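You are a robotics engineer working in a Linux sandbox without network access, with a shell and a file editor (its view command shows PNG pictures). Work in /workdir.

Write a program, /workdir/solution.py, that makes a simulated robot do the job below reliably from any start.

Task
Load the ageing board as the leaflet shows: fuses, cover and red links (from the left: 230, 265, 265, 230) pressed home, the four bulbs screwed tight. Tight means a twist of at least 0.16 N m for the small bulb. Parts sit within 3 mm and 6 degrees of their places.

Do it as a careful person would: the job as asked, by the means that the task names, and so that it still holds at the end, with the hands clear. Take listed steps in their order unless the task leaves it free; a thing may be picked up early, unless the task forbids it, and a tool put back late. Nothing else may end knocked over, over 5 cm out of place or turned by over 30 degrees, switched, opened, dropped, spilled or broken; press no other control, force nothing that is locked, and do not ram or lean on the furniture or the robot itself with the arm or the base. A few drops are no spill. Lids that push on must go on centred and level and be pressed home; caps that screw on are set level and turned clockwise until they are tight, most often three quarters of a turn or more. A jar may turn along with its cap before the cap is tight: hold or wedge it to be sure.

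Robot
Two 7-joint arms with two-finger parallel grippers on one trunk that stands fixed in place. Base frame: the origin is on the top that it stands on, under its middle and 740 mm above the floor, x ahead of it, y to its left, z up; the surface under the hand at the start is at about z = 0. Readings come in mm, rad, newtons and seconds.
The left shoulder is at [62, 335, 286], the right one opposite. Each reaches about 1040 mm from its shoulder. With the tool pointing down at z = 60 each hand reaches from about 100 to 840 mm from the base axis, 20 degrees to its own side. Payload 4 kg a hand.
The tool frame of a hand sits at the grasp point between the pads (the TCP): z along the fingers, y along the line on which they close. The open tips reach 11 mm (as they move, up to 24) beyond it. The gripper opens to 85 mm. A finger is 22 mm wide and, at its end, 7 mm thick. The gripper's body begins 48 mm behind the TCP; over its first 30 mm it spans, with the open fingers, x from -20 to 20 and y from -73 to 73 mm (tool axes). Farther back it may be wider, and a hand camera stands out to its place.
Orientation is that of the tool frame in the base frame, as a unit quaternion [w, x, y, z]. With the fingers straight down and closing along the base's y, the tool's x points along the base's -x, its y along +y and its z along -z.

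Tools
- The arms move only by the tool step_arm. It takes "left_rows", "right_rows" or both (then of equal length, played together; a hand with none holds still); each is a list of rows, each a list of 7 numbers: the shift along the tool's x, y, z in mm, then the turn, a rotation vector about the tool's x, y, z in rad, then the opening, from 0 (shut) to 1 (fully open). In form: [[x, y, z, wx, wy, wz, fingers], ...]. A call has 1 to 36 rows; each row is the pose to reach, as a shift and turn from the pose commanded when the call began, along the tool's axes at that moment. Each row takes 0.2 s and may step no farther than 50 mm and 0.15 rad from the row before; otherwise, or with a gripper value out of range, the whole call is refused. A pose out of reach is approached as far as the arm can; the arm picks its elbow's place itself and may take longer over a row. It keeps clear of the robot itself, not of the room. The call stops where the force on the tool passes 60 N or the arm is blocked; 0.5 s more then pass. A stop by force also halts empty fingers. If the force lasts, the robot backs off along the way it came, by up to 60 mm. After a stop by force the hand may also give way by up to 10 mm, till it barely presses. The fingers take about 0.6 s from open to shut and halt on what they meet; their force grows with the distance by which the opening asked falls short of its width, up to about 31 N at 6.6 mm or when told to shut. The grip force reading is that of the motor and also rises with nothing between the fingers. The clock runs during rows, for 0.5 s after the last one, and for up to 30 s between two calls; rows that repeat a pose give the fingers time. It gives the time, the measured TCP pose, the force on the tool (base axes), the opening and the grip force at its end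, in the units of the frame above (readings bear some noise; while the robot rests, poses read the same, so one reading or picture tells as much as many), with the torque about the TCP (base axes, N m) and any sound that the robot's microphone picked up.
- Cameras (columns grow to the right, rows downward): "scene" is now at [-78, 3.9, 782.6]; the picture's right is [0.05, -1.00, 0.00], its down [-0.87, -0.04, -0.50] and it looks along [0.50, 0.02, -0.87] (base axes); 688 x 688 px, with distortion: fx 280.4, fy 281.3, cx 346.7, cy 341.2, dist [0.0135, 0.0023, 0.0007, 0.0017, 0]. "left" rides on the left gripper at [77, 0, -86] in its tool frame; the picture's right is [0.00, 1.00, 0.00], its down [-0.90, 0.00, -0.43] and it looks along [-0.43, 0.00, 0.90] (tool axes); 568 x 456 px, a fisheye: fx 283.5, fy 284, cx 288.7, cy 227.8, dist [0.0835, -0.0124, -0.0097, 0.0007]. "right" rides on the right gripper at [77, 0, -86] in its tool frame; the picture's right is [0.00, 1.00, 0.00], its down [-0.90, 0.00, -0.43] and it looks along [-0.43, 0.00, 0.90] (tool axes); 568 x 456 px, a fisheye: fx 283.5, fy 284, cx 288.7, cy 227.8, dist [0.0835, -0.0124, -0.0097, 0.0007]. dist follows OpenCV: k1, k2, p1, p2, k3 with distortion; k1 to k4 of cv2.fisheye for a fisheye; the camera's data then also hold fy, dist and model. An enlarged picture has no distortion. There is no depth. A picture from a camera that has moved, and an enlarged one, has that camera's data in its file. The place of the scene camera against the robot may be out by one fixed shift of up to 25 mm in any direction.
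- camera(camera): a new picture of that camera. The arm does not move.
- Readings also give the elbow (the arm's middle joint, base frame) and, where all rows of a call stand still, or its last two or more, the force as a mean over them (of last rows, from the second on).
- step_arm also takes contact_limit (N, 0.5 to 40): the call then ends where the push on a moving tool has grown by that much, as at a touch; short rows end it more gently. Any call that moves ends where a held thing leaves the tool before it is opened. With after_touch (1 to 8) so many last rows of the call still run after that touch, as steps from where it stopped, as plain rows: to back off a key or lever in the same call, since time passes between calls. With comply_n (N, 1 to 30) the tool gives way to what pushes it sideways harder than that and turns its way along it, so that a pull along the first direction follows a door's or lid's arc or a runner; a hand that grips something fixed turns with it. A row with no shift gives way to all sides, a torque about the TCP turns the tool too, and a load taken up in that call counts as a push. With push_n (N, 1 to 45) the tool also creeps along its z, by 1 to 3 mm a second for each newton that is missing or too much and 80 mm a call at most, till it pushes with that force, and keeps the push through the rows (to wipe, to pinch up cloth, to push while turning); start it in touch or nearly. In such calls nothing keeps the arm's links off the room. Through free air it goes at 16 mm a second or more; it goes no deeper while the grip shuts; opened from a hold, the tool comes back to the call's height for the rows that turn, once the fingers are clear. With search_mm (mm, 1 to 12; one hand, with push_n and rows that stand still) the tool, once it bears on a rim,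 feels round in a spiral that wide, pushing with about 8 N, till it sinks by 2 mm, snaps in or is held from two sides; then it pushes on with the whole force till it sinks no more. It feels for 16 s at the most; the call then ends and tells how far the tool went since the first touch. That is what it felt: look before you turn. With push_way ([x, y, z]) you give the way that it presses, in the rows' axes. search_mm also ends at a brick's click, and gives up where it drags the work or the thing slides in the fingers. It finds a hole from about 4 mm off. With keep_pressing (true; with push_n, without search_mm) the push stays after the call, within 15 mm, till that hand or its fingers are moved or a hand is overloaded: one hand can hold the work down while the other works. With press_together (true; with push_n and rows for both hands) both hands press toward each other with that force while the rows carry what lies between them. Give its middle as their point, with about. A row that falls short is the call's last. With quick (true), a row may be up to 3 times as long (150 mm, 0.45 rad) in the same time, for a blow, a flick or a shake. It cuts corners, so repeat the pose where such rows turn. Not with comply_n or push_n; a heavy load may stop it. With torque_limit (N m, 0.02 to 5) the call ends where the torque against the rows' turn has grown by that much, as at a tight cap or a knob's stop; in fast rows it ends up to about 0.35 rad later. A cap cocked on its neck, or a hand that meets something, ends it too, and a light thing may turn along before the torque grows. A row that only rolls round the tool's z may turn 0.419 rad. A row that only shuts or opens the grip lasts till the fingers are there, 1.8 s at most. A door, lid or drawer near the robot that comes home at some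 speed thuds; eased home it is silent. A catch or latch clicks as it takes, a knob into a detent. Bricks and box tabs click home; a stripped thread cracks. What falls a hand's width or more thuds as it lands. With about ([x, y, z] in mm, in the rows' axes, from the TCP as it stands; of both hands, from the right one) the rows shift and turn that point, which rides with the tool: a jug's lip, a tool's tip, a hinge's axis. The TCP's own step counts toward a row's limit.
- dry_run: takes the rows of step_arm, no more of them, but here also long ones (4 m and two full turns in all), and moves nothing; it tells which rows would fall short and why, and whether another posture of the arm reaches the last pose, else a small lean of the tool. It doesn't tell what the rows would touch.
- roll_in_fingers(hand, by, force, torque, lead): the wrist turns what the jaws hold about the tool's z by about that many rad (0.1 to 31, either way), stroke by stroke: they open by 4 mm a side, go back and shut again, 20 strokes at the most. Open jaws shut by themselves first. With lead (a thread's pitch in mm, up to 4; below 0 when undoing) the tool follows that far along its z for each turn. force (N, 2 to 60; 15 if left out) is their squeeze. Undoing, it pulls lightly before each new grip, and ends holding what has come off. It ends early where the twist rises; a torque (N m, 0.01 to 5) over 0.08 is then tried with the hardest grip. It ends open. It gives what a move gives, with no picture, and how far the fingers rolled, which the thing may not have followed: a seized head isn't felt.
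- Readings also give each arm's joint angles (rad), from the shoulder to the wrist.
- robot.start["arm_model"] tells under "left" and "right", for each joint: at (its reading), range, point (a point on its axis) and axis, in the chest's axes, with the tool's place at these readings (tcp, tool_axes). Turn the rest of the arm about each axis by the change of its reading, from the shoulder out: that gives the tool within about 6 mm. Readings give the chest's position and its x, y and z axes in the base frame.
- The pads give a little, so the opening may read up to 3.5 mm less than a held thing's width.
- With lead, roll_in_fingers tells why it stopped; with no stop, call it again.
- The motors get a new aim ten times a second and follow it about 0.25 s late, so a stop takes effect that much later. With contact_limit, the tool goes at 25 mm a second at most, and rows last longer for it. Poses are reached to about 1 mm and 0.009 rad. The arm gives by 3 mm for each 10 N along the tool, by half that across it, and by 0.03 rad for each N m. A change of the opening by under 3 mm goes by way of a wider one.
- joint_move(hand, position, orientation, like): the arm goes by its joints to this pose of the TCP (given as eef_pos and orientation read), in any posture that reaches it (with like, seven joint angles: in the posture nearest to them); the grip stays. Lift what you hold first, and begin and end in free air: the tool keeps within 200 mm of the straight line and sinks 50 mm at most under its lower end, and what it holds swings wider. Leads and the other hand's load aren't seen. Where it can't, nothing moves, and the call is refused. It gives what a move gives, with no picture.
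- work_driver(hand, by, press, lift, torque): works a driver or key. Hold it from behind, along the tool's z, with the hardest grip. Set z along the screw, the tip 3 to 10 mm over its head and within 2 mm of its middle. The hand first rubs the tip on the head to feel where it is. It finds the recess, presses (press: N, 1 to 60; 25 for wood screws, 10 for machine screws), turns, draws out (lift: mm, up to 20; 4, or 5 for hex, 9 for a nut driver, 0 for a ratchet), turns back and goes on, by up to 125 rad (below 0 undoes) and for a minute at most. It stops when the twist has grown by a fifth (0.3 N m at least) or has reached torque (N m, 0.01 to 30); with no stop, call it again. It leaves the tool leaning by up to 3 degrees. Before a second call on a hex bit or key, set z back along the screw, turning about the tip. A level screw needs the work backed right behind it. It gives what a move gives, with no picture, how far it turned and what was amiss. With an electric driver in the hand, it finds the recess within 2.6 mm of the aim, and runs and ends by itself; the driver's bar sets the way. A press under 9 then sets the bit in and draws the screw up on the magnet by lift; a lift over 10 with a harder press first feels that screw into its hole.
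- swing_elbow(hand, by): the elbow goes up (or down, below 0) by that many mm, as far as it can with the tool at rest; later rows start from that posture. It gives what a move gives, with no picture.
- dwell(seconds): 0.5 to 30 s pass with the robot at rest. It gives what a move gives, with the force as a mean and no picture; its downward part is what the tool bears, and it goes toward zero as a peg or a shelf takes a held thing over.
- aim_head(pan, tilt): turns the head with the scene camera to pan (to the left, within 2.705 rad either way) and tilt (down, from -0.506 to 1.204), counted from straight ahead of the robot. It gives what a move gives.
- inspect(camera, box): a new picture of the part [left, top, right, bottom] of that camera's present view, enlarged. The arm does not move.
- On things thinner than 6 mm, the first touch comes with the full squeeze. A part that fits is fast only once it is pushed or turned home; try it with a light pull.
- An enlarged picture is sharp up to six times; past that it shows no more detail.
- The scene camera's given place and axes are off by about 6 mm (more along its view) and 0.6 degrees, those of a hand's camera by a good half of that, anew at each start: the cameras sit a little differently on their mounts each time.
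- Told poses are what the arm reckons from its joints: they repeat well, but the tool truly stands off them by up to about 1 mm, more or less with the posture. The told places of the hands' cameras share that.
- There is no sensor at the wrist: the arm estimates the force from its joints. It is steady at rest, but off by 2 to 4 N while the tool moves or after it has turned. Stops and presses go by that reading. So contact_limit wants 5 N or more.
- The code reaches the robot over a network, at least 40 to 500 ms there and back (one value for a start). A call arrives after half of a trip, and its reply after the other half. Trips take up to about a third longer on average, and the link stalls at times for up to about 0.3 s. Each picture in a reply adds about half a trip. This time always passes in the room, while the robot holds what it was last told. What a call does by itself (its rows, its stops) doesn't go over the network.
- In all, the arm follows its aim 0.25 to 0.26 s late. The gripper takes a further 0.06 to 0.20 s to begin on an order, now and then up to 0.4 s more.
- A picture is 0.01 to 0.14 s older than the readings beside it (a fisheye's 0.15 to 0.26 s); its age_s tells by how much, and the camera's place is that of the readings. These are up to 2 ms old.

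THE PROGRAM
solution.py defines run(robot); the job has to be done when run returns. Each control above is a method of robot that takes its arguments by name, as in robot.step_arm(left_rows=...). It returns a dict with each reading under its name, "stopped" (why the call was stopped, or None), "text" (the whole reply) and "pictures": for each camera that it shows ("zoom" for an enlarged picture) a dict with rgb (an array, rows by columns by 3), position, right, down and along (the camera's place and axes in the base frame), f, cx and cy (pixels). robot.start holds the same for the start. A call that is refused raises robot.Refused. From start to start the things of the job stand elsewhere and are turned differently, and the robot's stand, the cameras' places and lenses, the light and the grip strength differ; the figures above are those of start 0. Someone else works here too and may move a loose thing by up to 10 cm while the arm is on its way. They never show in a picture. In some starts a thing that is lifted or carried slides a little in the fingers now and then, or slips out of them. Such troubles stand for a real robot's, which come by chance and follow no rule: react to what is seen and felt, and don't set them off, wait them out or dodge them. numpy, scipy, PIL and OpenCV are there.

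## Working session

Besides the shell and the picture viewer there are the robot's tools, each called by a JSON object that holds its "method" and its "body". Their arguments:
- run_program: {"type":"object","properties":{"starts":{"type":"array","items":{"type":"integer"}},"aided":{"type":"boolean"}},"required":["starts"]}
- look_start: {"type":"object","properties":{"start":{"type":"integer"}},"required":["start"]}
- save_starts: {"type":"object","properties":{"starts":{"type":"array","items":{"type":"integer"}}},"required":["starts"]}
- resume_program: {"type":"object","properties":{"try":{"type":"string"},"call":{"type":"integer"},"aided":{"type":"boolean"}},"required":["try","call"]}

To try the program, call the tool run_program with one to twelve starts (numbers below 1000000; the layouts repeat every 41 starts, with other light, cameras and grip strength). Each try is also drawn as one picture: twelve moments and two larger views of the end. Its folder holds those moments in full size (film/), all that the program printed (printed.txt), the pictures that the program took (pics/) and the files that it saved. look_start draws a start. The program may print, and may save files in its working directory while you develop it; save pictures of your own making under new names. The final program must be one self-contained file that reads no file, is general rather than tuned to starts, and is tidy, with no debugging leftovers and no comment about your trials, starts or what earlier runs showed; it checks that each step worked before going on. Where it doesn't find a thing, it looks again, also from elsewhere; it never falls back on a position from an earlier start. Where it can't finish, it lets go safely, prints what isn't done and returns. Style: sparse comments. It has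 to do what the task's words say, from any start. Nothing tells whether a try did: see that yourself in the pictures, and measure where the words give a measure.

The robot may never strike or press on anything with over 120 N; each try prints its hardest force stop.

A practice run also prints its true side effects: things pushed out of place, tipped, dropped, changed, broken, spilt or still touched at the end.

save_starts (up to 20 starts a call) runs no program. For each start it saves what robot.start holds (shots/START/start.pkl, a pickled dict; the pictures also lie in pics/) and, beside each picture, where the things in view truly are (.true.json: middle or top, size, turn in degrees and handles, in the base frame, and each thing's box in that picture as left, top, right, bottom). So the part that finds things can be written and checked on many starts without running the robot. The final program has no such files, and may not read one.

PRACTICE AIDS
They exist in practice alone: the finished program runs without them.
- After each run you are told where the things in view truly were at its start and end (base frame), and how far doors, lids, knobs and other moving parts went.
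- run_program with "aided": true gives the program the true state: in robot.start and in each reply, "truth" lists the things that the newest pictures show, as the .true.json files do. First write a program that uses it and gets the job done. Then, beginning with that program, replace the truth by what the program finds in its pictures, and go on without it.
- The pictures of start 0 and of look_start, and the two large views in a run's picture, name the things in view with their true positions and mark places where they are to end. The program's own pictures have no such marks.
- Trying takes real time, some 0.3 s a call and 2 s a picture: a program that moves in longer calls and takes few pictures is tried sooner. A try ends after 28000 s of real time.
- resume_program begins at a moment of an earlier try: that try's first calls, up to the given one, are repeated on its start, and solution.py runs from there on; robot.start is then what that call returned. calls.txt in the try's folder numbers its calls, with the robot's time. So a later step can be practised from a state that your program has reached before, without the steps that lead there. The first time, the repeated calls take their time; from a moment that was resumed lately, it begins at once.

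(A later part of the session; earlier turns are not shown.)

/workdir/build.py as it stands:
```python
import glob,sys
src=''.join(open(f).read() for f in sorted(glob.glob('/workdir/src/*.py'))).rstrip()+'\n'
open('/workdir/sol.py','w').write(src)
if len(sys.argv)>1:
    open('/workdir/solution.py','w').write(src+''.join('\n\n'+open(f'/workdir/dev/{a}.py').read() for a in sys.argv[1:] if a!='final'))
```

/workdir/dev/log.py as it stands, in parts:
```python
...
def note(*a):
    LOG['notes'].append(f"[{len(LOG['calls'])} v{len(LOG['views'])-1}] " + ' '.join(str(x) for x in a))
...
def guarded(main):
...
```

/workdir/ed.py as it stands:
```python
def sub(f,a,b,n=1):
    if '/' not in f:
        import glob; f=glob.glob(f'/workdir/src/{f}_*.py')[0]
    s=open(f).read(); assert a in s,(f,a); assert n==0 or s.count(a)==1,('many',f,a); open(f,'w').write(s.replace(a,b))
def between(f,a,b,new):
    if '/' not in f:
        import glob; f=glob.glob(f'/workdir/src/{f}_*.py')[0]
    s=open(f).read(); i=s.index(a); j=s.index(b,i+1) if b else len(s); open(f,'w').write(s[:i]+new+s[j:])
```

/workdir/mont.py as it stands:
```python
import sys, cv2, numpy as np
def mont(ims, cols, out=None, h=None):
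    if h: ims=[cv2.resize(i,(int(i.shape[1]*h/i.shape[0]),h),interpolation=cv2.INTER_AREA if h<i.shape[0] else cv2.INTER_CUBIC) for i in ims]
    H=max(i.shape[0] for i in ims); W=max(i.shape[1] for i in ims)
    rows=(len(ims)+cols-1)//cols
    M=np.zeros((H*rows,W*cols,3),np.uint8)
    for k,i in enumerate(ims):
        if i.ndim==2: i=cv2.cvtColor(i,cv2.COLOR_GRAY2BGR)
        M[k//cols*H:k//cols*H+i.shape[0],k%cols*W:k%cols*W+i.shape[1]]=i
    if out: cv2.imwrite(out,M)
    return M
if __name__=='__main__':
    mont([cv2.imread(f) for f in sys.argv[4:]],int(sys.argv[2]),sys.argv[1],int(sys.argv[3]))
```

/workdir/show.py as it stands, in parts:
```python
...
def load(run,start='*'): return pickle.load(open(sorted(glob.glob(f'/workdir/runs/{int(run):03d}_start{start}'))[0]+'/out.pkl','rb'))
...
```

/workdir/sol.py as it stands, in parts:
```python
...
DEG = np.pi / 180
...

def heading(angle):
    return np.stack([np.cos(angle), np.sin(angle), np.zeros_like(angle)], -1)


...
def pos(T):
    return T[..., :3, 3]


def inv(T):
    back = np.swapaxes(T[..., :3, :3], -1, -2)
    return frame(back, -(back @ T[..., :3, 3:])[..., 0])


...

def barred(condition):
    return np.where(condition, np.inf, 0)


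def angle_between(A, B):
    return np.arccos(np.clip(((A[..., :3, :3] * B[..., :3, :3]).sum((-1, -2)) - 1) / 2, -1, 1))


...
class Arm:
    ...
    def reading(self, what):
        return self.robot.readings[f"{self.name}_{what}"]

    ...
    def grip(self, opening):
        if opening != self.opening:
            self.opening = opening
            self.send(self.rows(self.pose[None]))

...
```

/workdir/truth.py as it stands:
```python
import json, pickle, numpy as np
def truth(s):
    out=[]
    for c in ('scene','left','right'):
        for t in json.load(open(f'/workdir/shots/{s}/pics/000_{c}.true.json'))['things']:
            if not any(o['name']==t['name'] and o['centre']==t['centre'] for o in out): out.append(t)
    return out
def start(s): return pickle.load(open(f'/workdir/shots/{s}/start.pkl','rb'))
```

```bash
cd /workdir && python3 - <<'E'
from ed import *
sub('f','''def barred(condition):
    return np.where(condition, np.inf, 0)


''','')
sub('a','''def heading(angle):''','''def barred(condition):
    return np.where(condition, np.inf, 0)


def heading(angle):''')
E
cat > dev/full.py <<'E'
def mspy(cls, name, show=None, pre=None):
    f = getattr(cls, name)
    def g(self, *a, **k):
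        if pre: note(name + '>', pre(self, *a, **k))
        r = f(self, *a, **k)
        if show: note(name, show(self, r, *a))
        return r
    setattr(cls, name, g)
def pstr(p): return f"{p.kind.name}{six(p.pose)} {p.agree:.2f}{'S' if p.sure else ''}"
def lean(T): return int(np.arccos(np.clip(-T[2, 2], -1, 1)) / DEG + .5)
mspy(Bench, 'record', lambda s, r, *a: '; '.join(pstr(p) for p in r))
mspy(Bench, 'examine', pre=lambda s, p: pstr(p))
mspy(Job, 'pick', lambda s, r, p, m: f"gap {m.arm.gap} {pstr(p)} hold {six(s.hold)}", lambda s, p, m: pstr(p))
mspy(Job, 'sight_hold', lambda s, r, a: f"{six(s.hold)} gap {a.gap} mount {pos(a.mount).round(2)}")
mspy(Job, 'sight_board', lambda s, r, *a: six(inv(s.rig) @ r))
for n in ('centre', 'press_home', 'screw', 'confirm', 'recover', 'put_down', 'survey', 'release'):
    if hasattr(Job, n): mspy(Job, n, pre=lambda *a, **k: '')
mspy(Arm, 'lower', lambda s, r, *a: f"short {r:.1f} at {pos(s.pose)} F {s.reading('contact_force')}")
mspy(Arm, 'press', lambda s, r, *a: f"{a} at {pos(s.pose)} F {s.reading('contact_force')} {r.get('heard')} {r['stopped']}")
spy('plan', lambda r: r[0] and f"{r[0].arm.name} cost {r[0].cost:.1f} w{r[0].grip.width} open {r[0].opening} lean {lean(r[0].pick @ r[0].grip.tool)},{lean(r[0].place @ r[0].grip.tool)} direct {r[1]} place {six(r[0].place)}")
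_fit = fit
import sys
def fit(edges, guess, *a, **k):
    r = _fit(edges, guess, *a, **k); f = sys._getframe(1); who = f.f_code.co_name
    if who.startswith('<'): who = f.f_back.f_code.co_name
    if who in ('pick', 'confirm', 'sight_hold', 'sight_board'): note('  fit', who, (pos(r[0]) - pos(guess)).round(1), round(angle_between(r[0], guess) / DEG, 1), r[1])
    return r
_print = print
def print(*a): note('PRINT', *a); _print(*a)
run = guarded(run)
E
python3 build.py log full; cat rigs.json; cat dev/t5.py show.py; (OMP_NUM_THREADS=1 python3 dev/t7.py > v/t7.txt 2>&1 &)
```

```text
[[295.0, -30.0, 0.0], [295.0, 70.0, 0.0], [295.0, 20.0, 0.0], [295.0, -30.0, 0.0], [295.0, 20.0, 0.0], [295.0, -30.0, 0.0], [245.0, 520.0, 0.0], [245.0, 220.0, 0.0], [295.0, -30.0, 0.0], [295.0, -80.0, 0.0], [295.0, 70.0, 0.0], [295.0, 70.0, 0.0], [245.0, -80.0, 0.0], [245.0, 20.0, 0.0], [295.0, 570.0, 0.0], [295.0, 170.0, 0.0], [295.0, 170.0, 0.0], [295.0, 70.0, 0.0], [245.0, -80.0, 0.0], [295.0, 70.0, 0.0], [245.0, -30.0, 0.0], [245.0, -80.0, 0.0], [295.0, -30.0, 0.0], [295.0, 20.0, 0.0], [245.0, 220.0, 0.0], [295.0, -30.0, 0.0], [245.0, -80.0, 0.0], [295.0, -80.0, 0.0], [295.0, 70.0, 0.0], [295.0, -30.0, 0.0], [295.0, -30.0, 0.0], [295.0, -30.0, 0.0], [295.0, -30.0, 0.0], [295.0, 470.0, 0.0], [245.0, -80.0, 0.0], [295.0, 370.0, 0.0], [295.0, 470.0, 0.0], [295.0, 370.0, 0.0], [295.0, 370.0, 0.0], [295.0, 170.0, 0.0], [295.0, -30.0, 0.0]]import os; os.environ['OMP_NUM_THREADS']=os.environ['OPENBLAS_NUM_THREADS']='1'
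import sys,time; sys.path[:0]=['/workdir','/workdir/dev']
from show import *; from sol import *; from truth import start
from t4 import wire
cv2.setNumThreads(1)
class R: start=start(2)
def kind_of(n): return Cover if 'cover' in n else Fuse if 'fuse' in n else Link if 'link' in n else Bulb if 'bulb' in n else None
MID={Fuse:0,Cover:-13,Link:-7,Bulb:-18.5}
def mid(p): return apply(p.pose,MID[p.kind]*Z)
def draw(L,v,parts,label):
    im=image(L,v.n,label)
    for p in parts:
        for u in v.project(outline(p.kind.outline,p.pose[None],v.eye)[1]): cv2.circle(im,tuple(u.round().astype(int).tolist()),2,(255,0,255),-1)
        if p.kind is Link: wire(im,v,p.solids[1:],(255,255,0))
    return im
def one(a):
    L=load(*a.split(':')); b=Bench(Robot(R)); b.rig,b.leaflet=L['rig'],L['leaflet']; out=[]; ims=[]; st=[]
    T=[t for t in L['start']['truth'] if kind_of(t['name'])]; found=set()
    for cam in ('scene','left','right'):
        ns=[n for n,d in enumerate(L['views']) if d['cam']==cam]; g=white_balance([view(L,n) for n in (ns[-3:] if cam=='scene' else ns[:3])],b.rig)
        for n in ns: L['views'][n]['blue']=g
    for e in L['sets']:
        if (len(e)>2)!=(MODE=='close'): continue
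        if len(e)>2 and ONLY and ONLY not in e[0]: continue
        for vs in ([[view(L,n) for n in e[1]]] if len(e)>2 else [[view(L,n)] for n in e[1]]):
            t0=time.time(); bad=False
            for v in vs: v.pose=shift(Z*(int(a.split(':')[0])<12))@v.pose
            b.loose=[]; P=b.record(vs,np.array(e[2]['centre']) if len(e)>2 else None); dt=time.time()-t0; hit=False
            for p in P:
                t=min((t for t in T if kind_of(t['name']) is p.kind),key=lambda t:norm(mid(p)-t['centre'])); d=mid(p)-t['centre']
                if norm(d)>(4 if len(e)>2 else 25): out.append(f"{a} v{vs[0].n} FALSE {p.kind.name} {p.agree:.2f} {d.round()} at {apply(inv(b.rig),pos(p.pose)).round()}"); bad=True
                elif len(e)==2: found.add(T.index(t)); st.append((p.kind.name,*d,p.agree,dt))
                elif t==e[2]: hit=True; st.append((p.kind.name,*d,p.agree,dt))
            if len(e)>2 and not hit: out.append(f"{a} v{vs[0].n} MISS {e[0]} {e[2]['centre']}"); bad=True
            if bad: ims+=[draw(L,v,P,f'{a} {v.n}') for v in vs]
    if MODE!='close': out+=[f"{a} MISS {t['name']} {t['centre']}" for i,t in enumerate(T) if i not in found]
    return out,ims,st
if __name__=='__main__':
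    import multiprocessing as mp
    MODE,_,ONLY=sys.argv[1].partition(':'); rs=mp.Pool(2).map(one,sys.argv[2:],1)
    print('\n'.join(sum((r[0] for r in rs),[])[:40])); ims=sum((r[1] for r in rs),[]); st=sum((r[2] for r in rs),[])
    for k in sorted({s[0] for s in st}):
        A=np.array([s[1:] for s in st if s[0]==k]); print(k,len(A),'mean',A.mean(0),'sd',A[:,:3].std(0),'agree',np.sort(A[:,3])[:5])
    if ims: mont(ims[:18],6,'v/a.png',330)
import sys,pickle,glob,cv2,numpy as np
from mont import mont
np.set_printoptions(suppress=True,precision=2,linewidth=220)
def load(run,start='*'): return pickle.load(open(sorted(glob.glob(f'/workdir/runs/{int(run):03d}_start{start}'))[0]+'/out.pkl','rb'))
def view(L,n):
    import sol
    d=L['views'][n]; v=sol.View(dict(d['picture'],rgb=cv2.imdecode(d['jpg'],1)),d['pose'],d['screens'],d.get('blue',1),d['tool']); v.n=n; return v
def image(L,n,label=None):
    im=cv2.imdecode(L['views'][n]['jpg'],1)[:,:,::-1].copy(); cv2.putText(im,label or str(n),(5,24),0,.8,(0,255,255),2); return im
def calls(L,a=0,b=9999):
    for i,c in list(enumerate(L['calls'],1))[max(a-1,0):b]:
        r=c['r']; k=c['args']
        if 'time_s' not in r: print(i,c['name'],k); continue
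        h='left' if 'left_rows' in k or k.get('hand')=='left' else 'right'
        ex={a:b for a,b in r.items() if not a.startswith(('left_','right_','chest','head ','left joints','right joints')) and a not in('truth','time_s') and b}
        print(i,h[0],r['time_s'],k.get(h+'_rows',[c['name']])[0],{a:b for a,b in k.items() if 'rows' not in a and a not in('hand','push_way')} or '',r[h+'_eef_pos'],'q',np.round(r[h+'_joint angles'],1).tolist(),'ez',round(r[h+'_elbow'][2]),'F',np.round(r[h+'_contact_force']).astype(int).tolist(),'g',r[h+'_finger_gap'],str(ex or '')[:230])
if __name__=='__main__':
    L=load(*sys.argv[1].split(':'))
    if sys.argv[2]=='c': calls(L,*map(int,sys.argv[3:]))
    else: mont([image(L,int(n)) for n in sys.argv[4:]],int(sys.argv[2]),'/workdir/v/a.png',int(sys.argv[3]))
```

{"method": "run_program", "body": {"starts": [0,2,6,12,20,24]}}

```text
start 0: the program ran to its end; ended at 2290 s after 834 calls; force stops 0; side effects: none; picture: runs/013_start0/film.png
truly, at the start (base frame, mm): cartridge fuse middle [359.0, -226.0, 5.0], turned -9.0 degrees; cartridge fuse middle [358.0, -290.0, 11.0], turned -68.0 degrees; cartridge fuse middle [491.0, -213.0, 5.0], turned 10.0 degrees; cartridge fuse middle [512.0, -314.0, 5.0], turned -145.0 degrees; red link plug middle [131.0, -101.0, 19.0], turned -26.0 degrees; red link plug middle [451.0, -254.0, 19.0], turned -176.0 degrees; red link plug middle [138.0, -296.0, 19.0], turned -164.0 degrees; red link plug middle [185.0, -415.0, 19.0], turned -65.0 degrees; small bulb middle [149.0, 226.0, 43.0], turned -128.0 degrees; small bulb middle [230.0, 241.0, 49.0], turned -4.0 degrees; small bulb middle [289.0, 304.0, 49.0], turned 93.0 degrees; small bulb middle [349.0, 168.0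, 43.0], turned 24.0 degrees; clear fuse cover middle [287.0, 393.0, 20.0], turned -3.0 degrees; ageing leaflet middle [521.0, 45.0, 133.0], turned -89.0 degrees
truly, at the end (base frame, mm): cartridge fuse middle [295.0, 89.0, 46.0], turned 90.0 degrees; cartridge fuse middle [295.0, 11.0, 46.0], turned -90.0 degrees; cartridge fuse middle [295.0, -70.0, 46.0], turned -90.0 degrees; cartridge fuse middle [295.0, -149.0, 46.0], turned 90.0 degrees; red link plug middle [237.0, -140.0, 52.0], turned 90.0 degrees; red link plug middle [237.0, 100.0, 52.0], turned -90.0 degrees; red link plug middle [237.0, 1.0, 52.0], turned 90.0 degrees; red link plug middle [237.0, -79.0, 52.0], turned 90.0 degrees; small bulb middle [357.0, -150.0, 81.0], turned 36.0 degrees; small bulb middle [357.0, -70.0, 81.0], turned 139.0 degrees; small bulb middle [357.0, 10.0, 81.0], turned 176.0 degrees; small bulb middle [357.0, 90.0, 81.0], turned -125.0 degrees; clear fuse cover middle [295.0, -30.0, 52.0], turned 90.0 degrees
truly, parts that move: brown carton right bottom flap turns from 90 (shut) to 0 (open) degrees: -0 at the start, -0 to -0 on the way, -0 at the end; brown carton right wall turns from 90 (shut) to 0 (open) degrees: 2 at the start, 2 to 2 on the way, 2 at the end; brown carton back bottom flap turns from 90 (shut) to 0 (open) degrees: 0 at the start, 0 to 0 on the way, 0 at the end
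fuse: it does not go home
fuse: it is not where it was
fuse: it is not where it was
fuse: it is not where it was
fuse: it is not where it was
fuse: it is not where it was
fuse: it is not where it was
fuse: it is not where it was
fuse: the grip is not right
fuse: it slipped out of the fingers
cover: the arm fell short
cover: the arm fell short
cover: the arm fell short
link: the arm fell short
link: the arm fell short
link: the arm fell short
link: the arm fell short
link: no hand can get at it
link: no hand can get at it
bulb: there is no clear way
bulb: there is no clear way
the board is loaded

start 2: the program ran to its end; ended at 1256 s after 459 calls; force stops 0; side effects: none; picture: runs/013_start2/film.png
truly, at the start (base frame, mm): cartridge fuse middle [288.0, -156.0, 10.0], turned 5.0 degrees; cartridge fuse middle [325.0, -259.0, 11.0], turned -6.0 degrees; cartridge fuse middle [427.0, -132.0, 5.0], turned -128.0 degrees; cartridge fuse middle [433.0, -293.0, 5.0], turned 131.0 degrees; red link plug middle [149.0, -222.0, 19.0], turned 15.0 degrees; red link plug middle [444.0, -271.0, 19.0], turned -30.0 degrees; red link plug middle [414.0, 17.0, 19.0], turned 47.0 degrees; red link plug middle [133.0, -149.0, 19.0], turned -173.0 degrees; small bulb middle [272.0, 410.0, 23.0], turned 180.0 degrees; small bulb middle [62.0, 138.0, 43.0], turned -2.0 degrees; small bulb middle [378.0, 361.0, 43.0], turned -21.0 degrees; small bulb middle [332.0, 260.0, 49.0], turned 60.0 degrees; clear fuse cover middle [461.0, 439.0, 20.0], turned -1.0 degrees; ageing leaflet middle [605.0, -41.0, 133.0], turned -94.0 degrees
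truly, at the end (base frame, mm): cartridge fuse middle [295.0, -99.0, 46.0], turned -90.0 degrees; cartridge fuse middle [295.0, 141.0, 46.0], turned -90.0 degrees; cartridge fuse middle [295.0, -20.0, 46.0], turned 90.0 degrees; cartridge fuse middle [295.0, 61.0, 46.0], turned -90.0 degrees; red link plug middle [149.0, -222.0, 19.0], turned 15.0 degrees; red link plug middle [444.0, -271.0, 19.0], turned -30.0 degrees; red link plug middle [414.0, 17.0, 19.0], turned 47.0 degrees; red link plug middle [133.0, -149.0, 19.0], turned -173.0 degrees; small bulb middle [272.0, 410.0, 23.0], turned 180.0 degrees; small bulb middle [62.0, 138.0, 43.0], turned -2.0 degrees; small bulb middle [378.0, 361.0, 43.0], turned -21.0 degrees; small bulb middle [332.0, 260.0, 49.0], turned 60.0 degrees; clear fuse cover middle [461.0, 439.0, 20.0], turned -1.0 degrees
truly, parts that move: brown carton right wall turns from 90 (shut) to 0 (open) degrees: 2 at the start, 2 to 2 on the way, 2 at the end
fuse: the arm fell short
fuse: the arm fell short
fuse: it does not sit in its place
fuse: the grip is not right
fuse: the grip is not right
fuse: the arm fell short
fuse: the grip is not right
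fuse: the grip is not right
fuse: no hand can get at it
fuse: the grip is not right
fuse: the grip is not right
fuse: the grip is not right
fuse: the grip is not right
fuse: the grip is not right
fuse: the arm fell short
fuse: the grip is not right
fuse: the grip is not right
fuse: the grip is not right
fuse: the grip is not right
fuse: no hand can get at it
fuse: the grip is not right
fuse: the grip is not right
not done: 3 x fuse, 1 x cover, 4 x link, 4 x bulb

start 6: the program ran to its end; ended at 7719 s after 1580 calls; force stops 0; side effects: none; picture: runs/013_start6/film.png
truly, at the start (base frame, mm): cartridge fuse middle [201.0, 267.0, 11.0], turned 73.0 degrees; cartridge fuse middle [204.0, 137.0, 5.0], turned 27.0 degrees; cartridge fuse middle [293.0, 216.0, 11.0], turned -87.0 degrees; cartridge fuse middle [255.0, 130.0, 5.0], turned -92.0 degrees; red link plug middle [114.0, 493.0, 19.0], turned 49.0 degrees; red link plug middle [172.0, 89.0, 19.0], turned -14.0 degrees; red link plug middle [389.0, 316.0, 19.0], turned 93.0 degrees; red link plug middle [473.0, 333.0, 19.0], turned -68.0 degrees; small bulb middle [18.0, 805.0, 43.0], turned 64.0 degrees; small bulb middle [100.0, 693.0, 43.0], turned -9.0 degrees; small bulb middle [282.0, 840.0, 49.0], turned 10.0 degrees; small bulb middle [282.0, 760.0, 49.0], turned 60.0 degrees; clear fuse cover middle [221.0, 965.0, 20.0], turned -1.0 degrees; ageing leaflet middle [493.0, 615.0, 133.0], turned -95.0 degrees; yellow lead middle [295.0, -81.0, 3.0]; yellow plug middle [315.0, -186.0, 7.0], turned -1.0 degrees
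truly, at the end (base frame, mm): cartridge fuse middle [94.0, 849.0, 5.0], turned -28.0 degrees; cartridge fuse middle [244.0, 488.0, 48.0], turned -100.0 degrees; cartridge fuse middle [245.0, 560.0, 46.0], turned -90.0 degrees; cartridge fuse middle [245.0, 641.0, 46.0], turned 90.0 degrees; red link plug middle [114.0, 493.0, 19.0], turned 49.0 degrees; red link plug middle [172.0, 89.0, 19.0], turned -14.0 degrees; red link plug middle [389.0, 316.0, 19.0], turned 93.0 degrees; red link plug middle [473.0, 333.0, 19.0], turned -68.0 degrees; small bulb middle [18.0, 805.0, 43.0], turned 64.0 degrees; small bulb middle [100.0, 693.0, 43.0], turned -9.0 degrees; small bulb middle [282.0, 840.0, 49.0], turned 10.0 degrees; small bulb middle [282.0, 760.0, 49.0], turned 60.0 degrees; clear fuse cover middle [221.0, 965.0, 20.0], turned -1.0 degrees
fuse: it does not sit in its place
fuse: no hand can get at it
fuse: the grip is not right
fuse: the grip is not right
fuse: it does not go home
solution.py:1283: RuntimeWarning: invalid value encountered in scalar subtract
  cost = 0.5 * (strain.max() - strain[1]) + 0.06 * abs(slack - 16) + barred(shut < 0.4)
fuse: the arm fell short
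fuse: the arm fell short
fuse: the arm fell short
fuse: the arm fell short
fuse: the arm fell short
fuse: none is found
fuse: none is found
fuse: none is found
fuse: the arm fell short
fuse: none is found
fuse: none is found
fuse: none is found
fuse: none is found
fuse: none is found
fuse: none is found
not done: 2 x fuse, 1 x cover, 4 x link, 4 x bulb

start 12: the program ran to its end; ended at 1174 s after 536 calls; force stops 0; side effects: none; picture: runs/013_start12/film.png
truly, at the start (base frame, mm): cartridge fuse middle [309.0, -310.0, 11.0], turned -86.0 degrees; cartridge fuse middle [268.0, -360.0, 11.0], turned 21.0 degrees; cartridge fuse middle [362.0, -295.0, 5.0], turned -28.0 degrees; cartridge fuse middle [431.0, -390.0, 5.0], turned -69.0 degrees; red link plug middle [121.0, -206.0, 19.0], turned -68.0 degrees; red link plug middle [376.0, -358.0, 19.0], turned -91.0 degrees; red link plug middle [274.0, -414.0, 25.0], turned -78.0 degrees; red link plug middle [361.0, -245.0, 7.0], turned 18.0 degrees; small bulb middle [198.0, 240.0, 49.0], turned -90.0 degrees; small bulb middle [87.0, 161.0, 43.0], turned -151.0 degrees; small bulb middle [282.0, 240.0, 49.0], turned 10.0 degrees; small bulb middle [218.0, 116.0, 21.0], turned -89.0 degrees; clear fuse cover middle [338.0, 329.0, 20.0], turned 3.0 degrees; ageing leaflet middle [543.0, -115.0, 133.0], turned -84.0 degrees; yellow lead middle [295.0, -681.0, 3.0]; yellow plug middle [315.0, -786.0, 7.0], turned -1.0 degrees
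truly, at the end (base frame, mm): cartridge fuse middle [245.0, -39.0, 46.0], turned 90.0 degrees; cartridge fuse middle [245.0, -119.0, 46.0], turned 90.0 degrees; cartridge fuse middle [245.0, 41.0, 46.0], turned -90.0 degrees; cartridge fuse middle [245.0, -201.0, 46.0], turned -90.0 degrees; red link plug middle [121.0, -206.0, 19.0], turned -68.0 degrees; red link plug middle [376.0, -358.0, 19.0], turned -91.0 degrees; red link plug middle [274.0, -414.0, 25.0], turned -78.0 degrees; red link plug middle [414.0, -243.0, 7.0], turned 19.0 degrees; small bulb middle [198.0, 240.0, 49.0], turned -90.0 degrees; small bulb middle [87.0, 161.0, 43.0], turned -151.0 degrees; small bulb middle [282.0, 240.0, 49.0], turned 10.0 degrees; small bulb middle [218.0, 116.0, 21.0], turned -89.0 degrees; clear fuse cover middle [338.0, 329.0, 20.0], turned 3.0 degrees
truly, parts that move: brown carton right top flap turns from 90 (shut) to 0 (open) degrees: -0 at the start, -0 to -0 on the way, -0 at the end; brown carton right wall turns from 90 (shut) to 0 (open) degrees: 2 at the start, 2 to 2 on the way, 2 at the end
fuse: it does not sit in its place
fuse: the grip is not right
fuse: the grip is not right
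fuse: it does not go home
fuse: it does not go home
fuse: it does not go home
fuse: it does not go home
fuse: the arm fell short
fuse: the grip is not right
fuse: the grip is not right
fuse: the arm fell short
fuse: the grip is not right
fuse: no hand can get at it
fuse: the grip is not right
fuse: the grip is not right
fuse: no hand can get at it
fuse: the grip is not right
fuse: the grip is not right
fuse: the grip is not right
fuse: the grip is not right
fuse: the grip is not right
not done: 2 x fuse, 1 x cover, 4 x link, 4 x bulb

start 20: the program ran to its end; ended at 24 s after 12 calls; force stops 0; side effects: none; picture: runs/013_start20/film.png
truly, at the start (base frame, mm): cartridge fuse middle [375.0, -193.0, 5.0], turned 2.0 degrees; cartridge fuse middle [232.0, -418.0, 5.0], turned -64.0 degrees; cartridge fuse middle [379.0, -299.0, 5.0], turned -55.0 degrees; cartridge fuse middle [471.0, -256.0, 5.0], turned -25.0 degrees; red link plug middle [259.0, -304.0, 13.0], turned 57.0 degrees; red link plug middle [297.0, -452.0, 19.0], turned -13.0 degrees; red link plug middle [125.0, 18.0, 19.0], turned 90.0 degrees; red link plug middle [11.0, -163.0, 19.0], turned -172.0 degrees; small bulb middle [198.0, 290.0, 49.0], turned -90.0 degrees; small bulb middle [71.0, 127.0, 43.0], turned -145.0 degrees; small bulb middle [282.0, 290.0, 49.0], turned 10.0 degrees; small bulb middle [288.0, 159.0, 43.0], turned 13.0 degrees; clear fuse cover middle [365.0, 441.0, 20.0], turned 20.0 degrees; ageing leaflet middle [463.0, 77.0, 133.0], turned -87.0 degrees
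truly, at the end (base frame, mm): cartridge fuse middle [375.0, -193.0, 5.0], turned 2.0 degrees; cartridge fuse middle [232.0, -418.0, 5.0], turned -64.0 degrees; cartridge fuse middle [379.0, -299.0, 5.0], turned -55.0 degrees; cartridge fuse middle [471.0, -256.0, 5.0], turned -25.0 degrees; red link plug middle [259.0, -304.0, 13.0], turned 57.0 degrees; red link plug middle [297.0, -452.0, 19.0], turned -13.0 degrees; red link plug middle [125.0, 18.0, 19.0], turned 90.0 degrees; red link plug middle [11.0, -163.0, 19.0], turned -172.0 degrees; small bulb middle [198.0, 290.0, 49.0], turned -90.0 degrees; small bulb middle [71.0, 127.0, 43.0], turned -145.0 degrees; small bulb middle [282.0, 290.0, 49.0], turned 10.0 degrees; small bulb middle [288.0, 159.0, 43.0], turned 13.0 degrees; clear fuse cover middle [365.0, 441.0, 20.0], turned 20.0 degrees; ageing leaflet middle [463.0, 77.0, 133.0], turned -87.0 degrees
stopped: the board is not seen
not done: 4 x fuse, 1 x cover, 4 x link, 4 x bulb

start 24: the program ran to its end; ended at 717 s after 205 calls; force stops 0; side effects: none; picture: runs/013_start24/film.png
truly, at the start (base frame, mm): cartridge fuse middle [237.0, 16.0, 10.0], turned -124.0 degrees; cartridge fuse middle [256.0, -63.0, 11.0], turned 110.0 degrees; cartridge fuse middle [321.0, 7.0, 13.0], turned 99.0 degrees; cartridge fuse middle [396.0, -66.0, 5.0], turned 111.0 degrees; red link plug middle [70.0, 131.0, 19.0], turned 142.0 degrees; red link plug middle [389.0, 31.0, 19.0], turned 143.0 degrees; red link plug middle [363.0, 156.0, 19.0], turned -85.0 degrees; red link plug middle [237.0, -145.0, 15.0], turned 150.0 degrees; small bulb middle [74.0, 548.0, 43.0], turned -66.0 degrees; small bulb middle [219.0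, 511.0, 49.0], turned -85.0 degrees; small bulb middle [251.0, 586.0, 23.0], turned -105.0 degrees; small bulb middle [285.0, 409.0, 43.0], turned -71.0 degrees; clear fuse cover middle [366.0, 647.0, 20.0], turned -7.0 degrees; ageing leaflet middle [527.0, 111.0, 133.0], turned -89.0 degrees
truly, at the end (base frame, mm): cartridge fuse middle [245.0, 99.0, 46.0], turned 90.0 degrees; cartridge fuse middle [276.0, 176.0, 37.0], turned 112.0 degrees; cartridge fuse middle [245.0, 180.0, 51.0], turned -90.0 degrees; cartridge fuse middle [396.0, -66.0, 5.0], turned 111.0 degrees; red link plug middle [70.0, 131.0, 19.0], turned 142.0 degrees; red link plug middle [389.0, 31.0, 19.0], turned 143.0 degrees; red link plug middle [363.0, 156.0, 19.0], turned -85.0 degrees; red link plug middle [237.0, -145.0, 15.0], turned 150.0 degrees; small bulb middle [74.0, 548.0, 43.0], turned -66.0 degrees; small bulb middle [219.0, 511.0, 49.0], turned -85.0 degrees; small bulb middle [251.0, 586.0, 23.0], turned -105.0 degrees; small bulb middle [285.0, 409.0, 43.0], turned -71.0 degrees; clear fuse cover middle [366.0, 647.0, 20.0], turned -7.0 degrees
fuse: no hand can get at it
fuse: no hand can get at it
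fuse: no hand can get at it
fuse: no hand can get at it
fuse: no hand can get at it
fuse: no hand can get at it
fuse: no hand can get at it
fuse: no hand can get at it
fuse: no hand can get at it
fuse: no hand can get at it
fuse: no hand can get at it
fuse: no hand can get at it
fuse: no hand can get at it
fuse: no hand can get at it
fuse: no hand can get at it
fuse: no hand can get at it
fuse: no hand can get at it
fuse: no hand can get at it
fuse: no hand can get at it
fuse: no hand can get at it
fuse: no hand can get at it
fuse: no hand can get at it
not done: 3 x fuse, 1 x cover, 4 x link, 4 x bulb
```

```bash
cd /workdir; cat v/t7.txt | cut -c1-220 | grep -v Warning | head -80; head -c 7000 runs/013_start2/notes.txt | cut -c1-230
```

```text
0 [295, -30]:  t3 
1 [295, 70]: fL38STAGE[0, 0]=3  t4 
2 [295, 20]:  t1 
3 [295, -30]: lL30STAGE[ 414 -115][2, 2]=12 bR45STAGE[33, 72]=8  t27 
4 [295, 20]:  t1 
5 [295, -30]: fR10STAGE[1, 1]=7  t4 
6 [245, 520]: fR38STAGE[0, 0]=3 lL13STAGE[0, 0]=3  t7 [0, 0, 0, 2]
7 [245, 220]: fL10STAGE[1, 1]=7 lL13STAGE[22, 22]=5  t16 [2, 0, 0, 0]
8 [295, -30]: lR13STAGE[9, 9]=2  t11 
9 [295, -80]: fL38STAGE[0, 0]=8  t4 
10 [295, 70]:  t2 
11 [295, 70]: bL45STAGE[33, 58]=9  t144 
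12 [245, -80]: fR38STAGE[11, 11]=5 lR30STAGE[ 358 -238][0, 0]=12 
   NONE bulb [200. 114.  25.]  t256 
13 [245, 20]: 
   NONE link [  18. -227.   26.]  t110 
14 [295, 570]: fR38STAGE[16, 16]=5 lR30STAGE[0, 0]=8 bL26STAGE[343 770][41, 61]=12  t20 
15 [295, 170]: fL38STAGE[0, 0]=3 lR30STAGE[46, 46]=9 bL45STAGE[289 369][31, 68]=11  t47 
16 [295, 170]: lL30STAGE[0, 0]=8 bR45STAGE[32, 61]=8 bR45STAGE[32, 48]=8  t41 
17 [295, 70]: 
   NONE link [ 89. -12.  26.] lR30STAGE[23, 23]=7 bL26STAGE[17, 63]=9  t130 
18 [245, -80]:  t1 
19 [295, 70]: fL38STAGE[1, 1]=5 lL30STAGE[1, 1]=9  t9 
20 [245, -30]: lL30STAGE[ 253 -300][5, 5]=10  t16 
21 [245, -80]:  t4 
22 [295, -30]: lL30STAGE[172 -27][4, 4]=12  t20 
23 [295, 20]:  t11 
24 [245, 220]: lL30STAGE[0, 0]=10  t37 [2, 0, 0, 0]
25 [295, -30]: fL10STAGE[1, 1]=7 
   NONE fuse [ 482. -409.    5.] lR13STAGE[39, 39]=4 lL30STAGE[ 359 -274][6, 6]=11 lR30STAGE[0, 0]=9 
   NONE bulb [253. 168.  25.]  t86 
26 [245, -80]: lL30[30, 30]=8 lR30STAGE[ 345 -336][6, 6]=14 bR26STAGE[190 117][18, 59]=12  t329 
27 [295, -80]:  t4 
28 [295, 70]: fL38STAGE[0, 0]=4 
   NONE link [93. -4. 26.] bL45STAGE[23, 67]=7  t146 
29 [295, -30]: lR30STAGE[ 172 -369][42, 42]=13  t70 
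30 [295, -30]: bL45STAGE[255 163][30, 66]=14  t62 
31 [295, -30]: lL30STAGE[1, 1]=9  t33 
32 [295, -30]: lL30STAGE[ 246 -233][1, 1]=11  t38 
33 [295, 470]: fR10STAGE[6, 6]=7 bL26STAGE[22, 58]=6  t47 
34 [245, -80]: lR30STAGE[39, 39]=10 lR30STAGE[29, 29]=4  t88 
35 [295, 370]: bL26STAGE[18, 59]=6  t18 
36 [295, 470]: lL30[30, 30]=7 
   NONE link [222.  98.  15.]  t287 
37 [295, 370]: lR13STAGE[26, 26]=5 bL26STAGE[24, 53]=8  t37 
38 [295, 370]: bL45STAGE[21, 69]=6  t27 
39 [295, 170]: fL38STAGE[0, 0]=5  t19 
40 [295, -30]:  t9 
[5 v1] sight_rig ([294.6, 38.6, 5.9, 0.6, 0.3, 0.2], 0.95)
[5 v1] find_leaflet ([607.8, -21.0, 3.4, 0.6, 0.4, -3.7], array([0.97]))
[7 v2] sight_rig ([294.0, 26.4, -0.6, 0.4, 0.0, 0.2], 0.93)
[9 v3] sight_rig ([301.5, 21.2, -0.4, -0.1, -0.4, 0.2], 0.94)
[11 v4] sight_rig ([293.2, 14.4, -4.6, -0.5, 0.1, 0.2], 0.96)
[11 v4] align ([294.9, 19.8, 0.0, 0.0, 0.0, -0.0], [-2.6, 3.6, 2.1, -5.6, -5.9, 0.9])
[11 v4] survey> 
[13 v5] find_leaflet ([608.0, -41.1, 0.0, 0.0, 0.0, -3.8], array([1.]))
[14 v6] record link[148.8, -222.4, 26.0, 0.0, 0.0, 104.0] 1.00; link[130.7, -148.4, 31.2, 0.0, 0.0, 94.6] 1.00; link[443.7, -271.0, 26.0, -0.0, -0.0, -119.3] 1.00; fuse[324.0, -259.9, 11.1, -0.0, -0.0, -96.3] 0.82; fuse[288.3, -15
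[15 v7] record link[130.8, -148.4, 31.2, 0.0, 0.0, 94.6] 1.00; link[413.5, 16.2, 26.0, 0.0, 0.0, -44.5] 1.00; fuse[288.7, -157.3, 5.2, 0.0, 0.0, 91.4] 0.86; fuse[426.4, -132.8, 5.1, 0.0, 0.0, 142.0] 0.93; bulb[61.4, 137.5, 61.0, 0
[16 v8] record cover[461.4, 438.3, 33.0, 0.0, 0.0, 89.6] 1.00; bulb[61.4, 137.4, 61.0, 0.0, 0.0, 1.5] 0.98; bulb[331.9, 259.9, 67.3, 0.0, 0.0, 48.0] 1.00; bulb[378.3, 361.1, 61.0, -0.0, -0.0, -143.3] 0.98; bulb[272.4, 428.7, 23.0,
[17 v9] record link[148.7, -222.4, 26.0, 0.0, 0.0, -75.8] 1.00; link[130.0, -148.1, 32.5, 0.0, 0.0, 95.5] 1.00; link[439.6, -269.0, 31.9, -0.0, -0.0, -118.9] 1.00; fuse[326.8, -261.6, 6.0, 0.0, 0.0, 84.3] 0.96; fuse[288.6, -157.2,
[18 v10] record link[413.5, 16.2, 26.0, 0.0, 0.0, 135.7] 1.00; fuse[288.6, -157.3, 5.1, 0.0, 0.0, 91.5] 0.95
[19 v11] record cover[461.2, 438.2, 33.0, 0.0, 0.0, 89.4] 1.00
[19 v11] examine> fuse[326.8, -261.6, 6.0, 0.0, 0.0, 84.3] 0.96
[24 v13] record link[443.5, -270.3, 26.0, -0.0, -0.0, -120.4] 1.00S; fuse[287.6, -156.0, 9.5, -10.5, -11.3, 93.8] 0.97S; fuse[432.7, -292.2, 5.2, -0.0, -0.0, -139.5] 0.89S; fuse[324.0, -259.8, 11.2, 0.0, 0.0, 83.5] 0.90S
[24 v13] plan left cost 5.3 w38.0 open 54.0 lean 14,7 direct True place [294.8, -100.2, 57.0, -0.0, -7.0, -0.0]
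[24 v13] pick> fuse[287.6, -156.0, 9.5, -10.5, -11.3, 93.8] 0.97S
[29 v14] sight_rig ([286.7, 18.9, 3.0, -0.0, 0.5, 0.6], 0.96)
[31 v15] sight_rig ([295.0, 13.7, 2.7, -0.5, 0.1, 0.6], 0.95)
[33 v16] sight_rig ([300.0, 19.6, 0.5, 0.2, -0.1, 0.7], 0.92)
[33 v16] align ([294.9, 20.0, 0.0, 0.0, 0.0, -0.0], [-2.3, 1.8, 4.0, -4.2, -9.6, 7.7])
[36 v17]   fit pick [ 0.2 -0.3  0. ] 0.2 [0.93]
[39 v17] lower short 0.7 at [ 284.1 -165.7   29. ] F [0.1, 0.4, 0.1]
[43 v17] pick gap 37.9 fuse[287.8, -156.3, 9.5, -10.5, -11.3, 94.0] 0.97 hold [-8.9, 0.0, 20.8, -0.0, -180.0, -0.0]
[45 v18]   fit sight_hold [ 0.9 -0.1  0.1] 0.0 [1.]
[45 v18]   fit sight_hold [ 1.7 -0.1 -1.3] 1.2 [1.]
[45 v18] sight_hold [-9.8, 0.0, 20.8, 0.0, -180.0, 0.0] gap 37.9 mount [ 76.2    0.21 -86.7 ]
[45 v18]   fit sight_board [0.8 0.2 0.1] 0.1 [0.97]
[45 v18] sight_board [0.8, 0.2, 0.1, -0.0, 0.0, 0.0]
[48 v18] lower short 0.6 at [ 283.9 -100.2   71.4] F [0.4, 0.4, 1.2]
[48 v18] release> 
[50 v18] press_home> 
[53 v19]   fit sight_board [0.  0.4 0.2] 0.1 [0.81]
[53 v19] sight_board [0.0, 0.4, 0.2, -0.0, -0.0, 0.1]
[56 v19] lower short 3.6 at [ 295.6 -104.2   79.7] F [-1.6, 0.4, 6.8]
[57 v19] press (26,) at [ 295.7 -105.    75.1] F [-2.1, 6.2, 24.5] snap None
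[58 v19] PRINT fuse: the arm fell short
[58 v19] recover> 
[59 v19] plan right cost 1.2 w38.0 open 48.0 lean 15,0 direct True place [295.0, 140.0, 57.0, 0.0, 0.0, -0.0]
[59 v19] pick> fuse[324.0, -259.8, 11.2, 0.0, 0.0, 83.5] 0.90S
[65 v20]   fit pick [0.1 0.4 0. ] 0.5 [0.75]
[68 v20] lower short 1.1 at [ 323.3 -257.2   31.5] F [1.1, -0.5, -1.8]
[72 v20] pick gap 37.9 fuse[324.1, -259.5, 11.2, -11.0, 12.2, 83.4] 0.90 hold [3.4, 0.0, 20.4, 180.0, -0.0, -0.0]
[74 v21]   fit sight_hold [-0.1  0.1 -0. ] 0.0 [0.98]
[74 v21]   fit sight_hold [0.7 0.1 0.1] 0.2 [1.]
[74 v21] sight_hold [3.2, 0.0, 20.4, -180.0, 0.0, 0.0] gap 37.9 mount [ 78.2   -0.17 -85.4 ]
[74 v21]   fit sight_board [-0.1  0.2  0. ] 0.0 [0.95]
[74 v21] sight_board [-0.1, 0.2, 0.0, -0.0, -0.0, -0.0]
[77 v21] lower short 0.8 at [291.9 139.4  72.5] F [0.6, 0.4, 0.5]
[77 v21] release> 
[79 v21] press_home> 
[82 v22]   fit sight_board [ 0.1 -0.2  0.1] 0.0 [0.95]
[82 v22] sight_board [0.1, -0.2, 0.1, -0.0, 0.0, 0.0]
[85 v22] lower short 4.2 at [295.1 140.2  79.2] F [-0.9, 1.2, 5.0]
[86 v22] press (26,) at [295.4 140.9  74.4] F [-3.3, -8.0, 26.3] snap None
[87 v22] PRINT fuse: the arm fell short
[87 v22] recover> 
[88 v22] plan right cost 2.5 w38.0 open 54.0 lean 7,15 direct True place [294.9, 60.0, 57.0, -0.0, -15.0, -0.0]
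[88 v22] pick> fuse[432.7, -292.2, 5.2, -0.0, -0.0, -139.5] 0.89S
[91 v23]   fit pick [ 0.4 -0.7  0. ] 0.5 [0.89]
[94 v23] lower short 0.7 at [ 428.6 -296.2   25.7] F [1.0, 0.1, 1.0]
[98 v23] pick gap 37.9 fuse[433.1, -292.9, 5.2, 8.6, 3.1, -139.9] 0.89 hold [2.8, 0.0, 20.1, -0.0, -180.0, -0.0]
[100 v24]   fit sight_hold [-0.1 -0.  -0. ] 0.0 [0.93]
[100 v24]   fit sight_hold [-0.6  0.1  1.4] 0.3 [0.85]
[100 v24] sight_hold [2.9, 0.0, 20.1, 0.0, -180.0, 0.0] gap 37.9 mount [ 78.2   -0.15 -85.4 ]
[100 v24]   fit sight_board [-1.3 -0.3 -0.6] 0.0 [0.97]
[100 v24] sight_board [-1.3, -0.3, -0.6, -0.0, 0.0, 0.0]
[103 v24] lower short 0.9 at [291.   60.4  72.2] F [0.1, 0.8, -0.5]
[103 v24] release> 
[105 v24] press_home> 
[108 v25]   fit sight_board [ 0.2 -0.   0. ] 0.0 [0.93]
[108 v25] sight_board [0.2, -0.0, 0.0, -0.0, -0.0, 0.0]
[112 v25] lower short 3.1 at [295.6  64.6  79. ] F [0.1, -1.3, 6.3]
[113 v25] press (26,) at [295.3  65.   75. ] F [-2.9, -7.0, 25.6] snap None
[114 v25] confirm> 
[115 v26]   fit sight_board [ 0.2 -0.2  0.2] 0.0 [0.94]
[115 v26] sight_board [0.2, -0.2, 0.2, 0.0, -0.0, -0.0]
[115 v26]   fit confirm [0. 0. 0.] 0.0 [nan]
[115 v26] PRINT fuse: it does not sit in its place
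[115 v26] recover> 
[116 v26] examine> fuse[296.0, -100.2, 51.9, 0.1, -6.7, -0.3] 0.97
[121 v28] record fuse[294.6, -101.2, 42.5, 0.0, 0.0, -0.3] 1.00S
[121 v28] plan right cost 9.8 w38.0 open 54.0 lean 1,1 direct False place [445.0, 109.9, 5.2, 0.0, 0.0, 0.0]
[121 v28] pick> fuse[294.6, -101.2, 42.5, 0.0, 0.0, -0.3] 1.00S
[124 v29]   fit pick [-0.9 -0.8  0. ] 0.3 [1.]
[127 v29] lower short 0.8 at [ 287.9 -108.6   62.7] F [-0.7, -1.0, 1.1]
[131 v29] PRINT fuse: the grip is not right
[131 v29] recover> 
[132 v29] examine> fuse[293.7, -102.0, 42.5, 0.0, 0.0, -0.1] 1.00
[137 v31] record fuse[426.0, -132.3, 5.1, 0.0, 0.0, 142.2] 0.98; fuse[295.0, -101.6, 44.3, 0.0, 0.0, -0.2] 0.99S
[137 v31] plan right cost 9.9 w38.0 open 54.0 lean 0,0 direct False place [445.0, 109.9, 5.2, 0.0, 0.0, 45.0]
[137 v31] pick> fuse[295.0, -101.6, 44.3, 0.0, 0.0, -0.2] 0.99S
[140 v32]   fit pick [-0.9  1.1  0. ] 0.1 [1.]
[143 v32] lower short 0.9 at [ 299.1 -109.1   67.2] F [0.1, -0.4, 1.8]
[147 v32] PRINT fuse: the grip is not right
[1
```

```bash
cd /workdir && for s in 0 2 6 12 20 24; do tail -1 runs/013_start$s/notes.txt; done; python3 show.py 13:2 c 54 60; python3 show.py 13:2 c 85 88; python3 - <<'E'
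from show import *
import collections
L=load(13,0); T=collections.defaultdict(lambda:[0,0,0,0]); pt=0
for a,b in zip(L['calls'],L['calls'][1:]):
    k=b['name']+''.join(' '+x for x in b['args'] if x in('contact_limit','push_n','search_mm'))
    if b['name']=='step_arm' and k=='step_arm':
        n=[v[0] for x,v in b['args'].items() if 'rows' in x][0]; k+=' 1' if n==1 else ' <6' if n<6 else ' long'
    t=b['r'].get('time_s',pt); T[k][0]+=1; T[k][1]+=b['wall']-a['wall']-(b['cpu']-a['cpu']); T[k][2]+=b['cpu']-a['cpu']; T[k][3]+=t-pt; pt=t
for k,v in T.items(): print(k,np.round(v))
E
```

```text
[834 v154] wall 3008 cpu 566
[459 v78] wall 1847 cpu 411
[1580 v834] wall 10785 cpu 5323
[536 v100] wall 1872 cpu 383
[12 v8] wall 46 cpu 11
[205 v57] wall 1470 cpu 393
54 l 185.2 3  [295.6, -104.3, 88.3] q [0.9, 0.6, -0.2, 1.8, 0.1, 0.6, 0.4] ez 623 F [0, 1, 2] g 0.0 
55 l 186.6 3  [294.7, -104.8, 87.9] q [0.9, 0.6, -0.3, 1.8, 0.1, 0.6, 0.4] ez 623 F [0, 1, 1] g 0.0 
56 l 188.0 3 {'contact_limit': 8} [295.6, -104.2, 79.7] q [0.9, 0.7, -0.3, 1.8, 0.1, 0.6, 0.4] ez 620 F [-2, 0, 7] g 0.0 
57 l 190.4 8 {'push_n': 26} [295.7, -105.0, 75.1] q [0.9, 0.7, -0.2, 1.8, 0.1, 0.6, 0.4] ez 617 F [-2, 6, 24] g 0.0 {'heard': 'snap'}
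58 l 191.8 3  [294.9, -103.9, 91.9] q [0.8, 0.6, -0.3, 1.8, 0.1, 0.6, 0.4] ez 625 F [1, 1, 0] g 0.0 
59 l 193.2 3  [294.9, -103.4, 132.0] q [0.8, 0.6, -0.3, 1.7, 0.1, 0.7, 0.4] ez 641 F [0, 0, 0] g 0.0 
60 l 202.5 28  [208.0, 767.0, 322.7] q [-0.8, 0.4, 0.6, 1.4, -0.2, 1.4, 0.4] ez 677 F [-1, -1, 0] g 0.0 
85 r 247.4 3 {'contact_limit': 8} [295.1, 140.2, 79.2] q [1.0, 0.8, -0.2, 1.5, 0.2, 0.9, -1.3] ez 591 F [-1, 1, 5] g 0.0 
86 r 249.9 8 {'push_n': 26} [295.4, 140.9, 74.4] q [1.0, 0.8, -0.2, 1.5, 0.2, 0.8, -1.3] ez 589 F [-3, -8, 26] g 0.0 {'heard': 'snap'}
87 r 251.3 3  [294.7, 139.7, 90.1] q [1.0, 0.7, -0.2, 1.5, 0.2, 0.9, -1.2] ez 596 F [1, -1, -1] g 0.0 
88 r 252.7 3  [294.7, 139.9, 130.3] q [1.0, 0.7, -0.2, 1.5, 0.2, 1.0, -1.2] ez 612 F [0, -2, -1] g 0.0 
step_arm long [140. 577. 131. 750.]
camera [2. 3. 0. 0.]
inspect [153. 393.  49.   0.]
step_arm 1 [123. 499. 154. 362.]
step_arm <6 [300. 474. 230. 571.]
step_arm contact_limit [ 81. 114.   0. 146.]
step_arm push_n [17. 40.  0. 41.]
step_arm push_n search_mm [10. 87.  0. 96.]
swing_elbow [1. 1. 0. 2.]
roll_in_fingers [  6. 255.   0. 321.]
```

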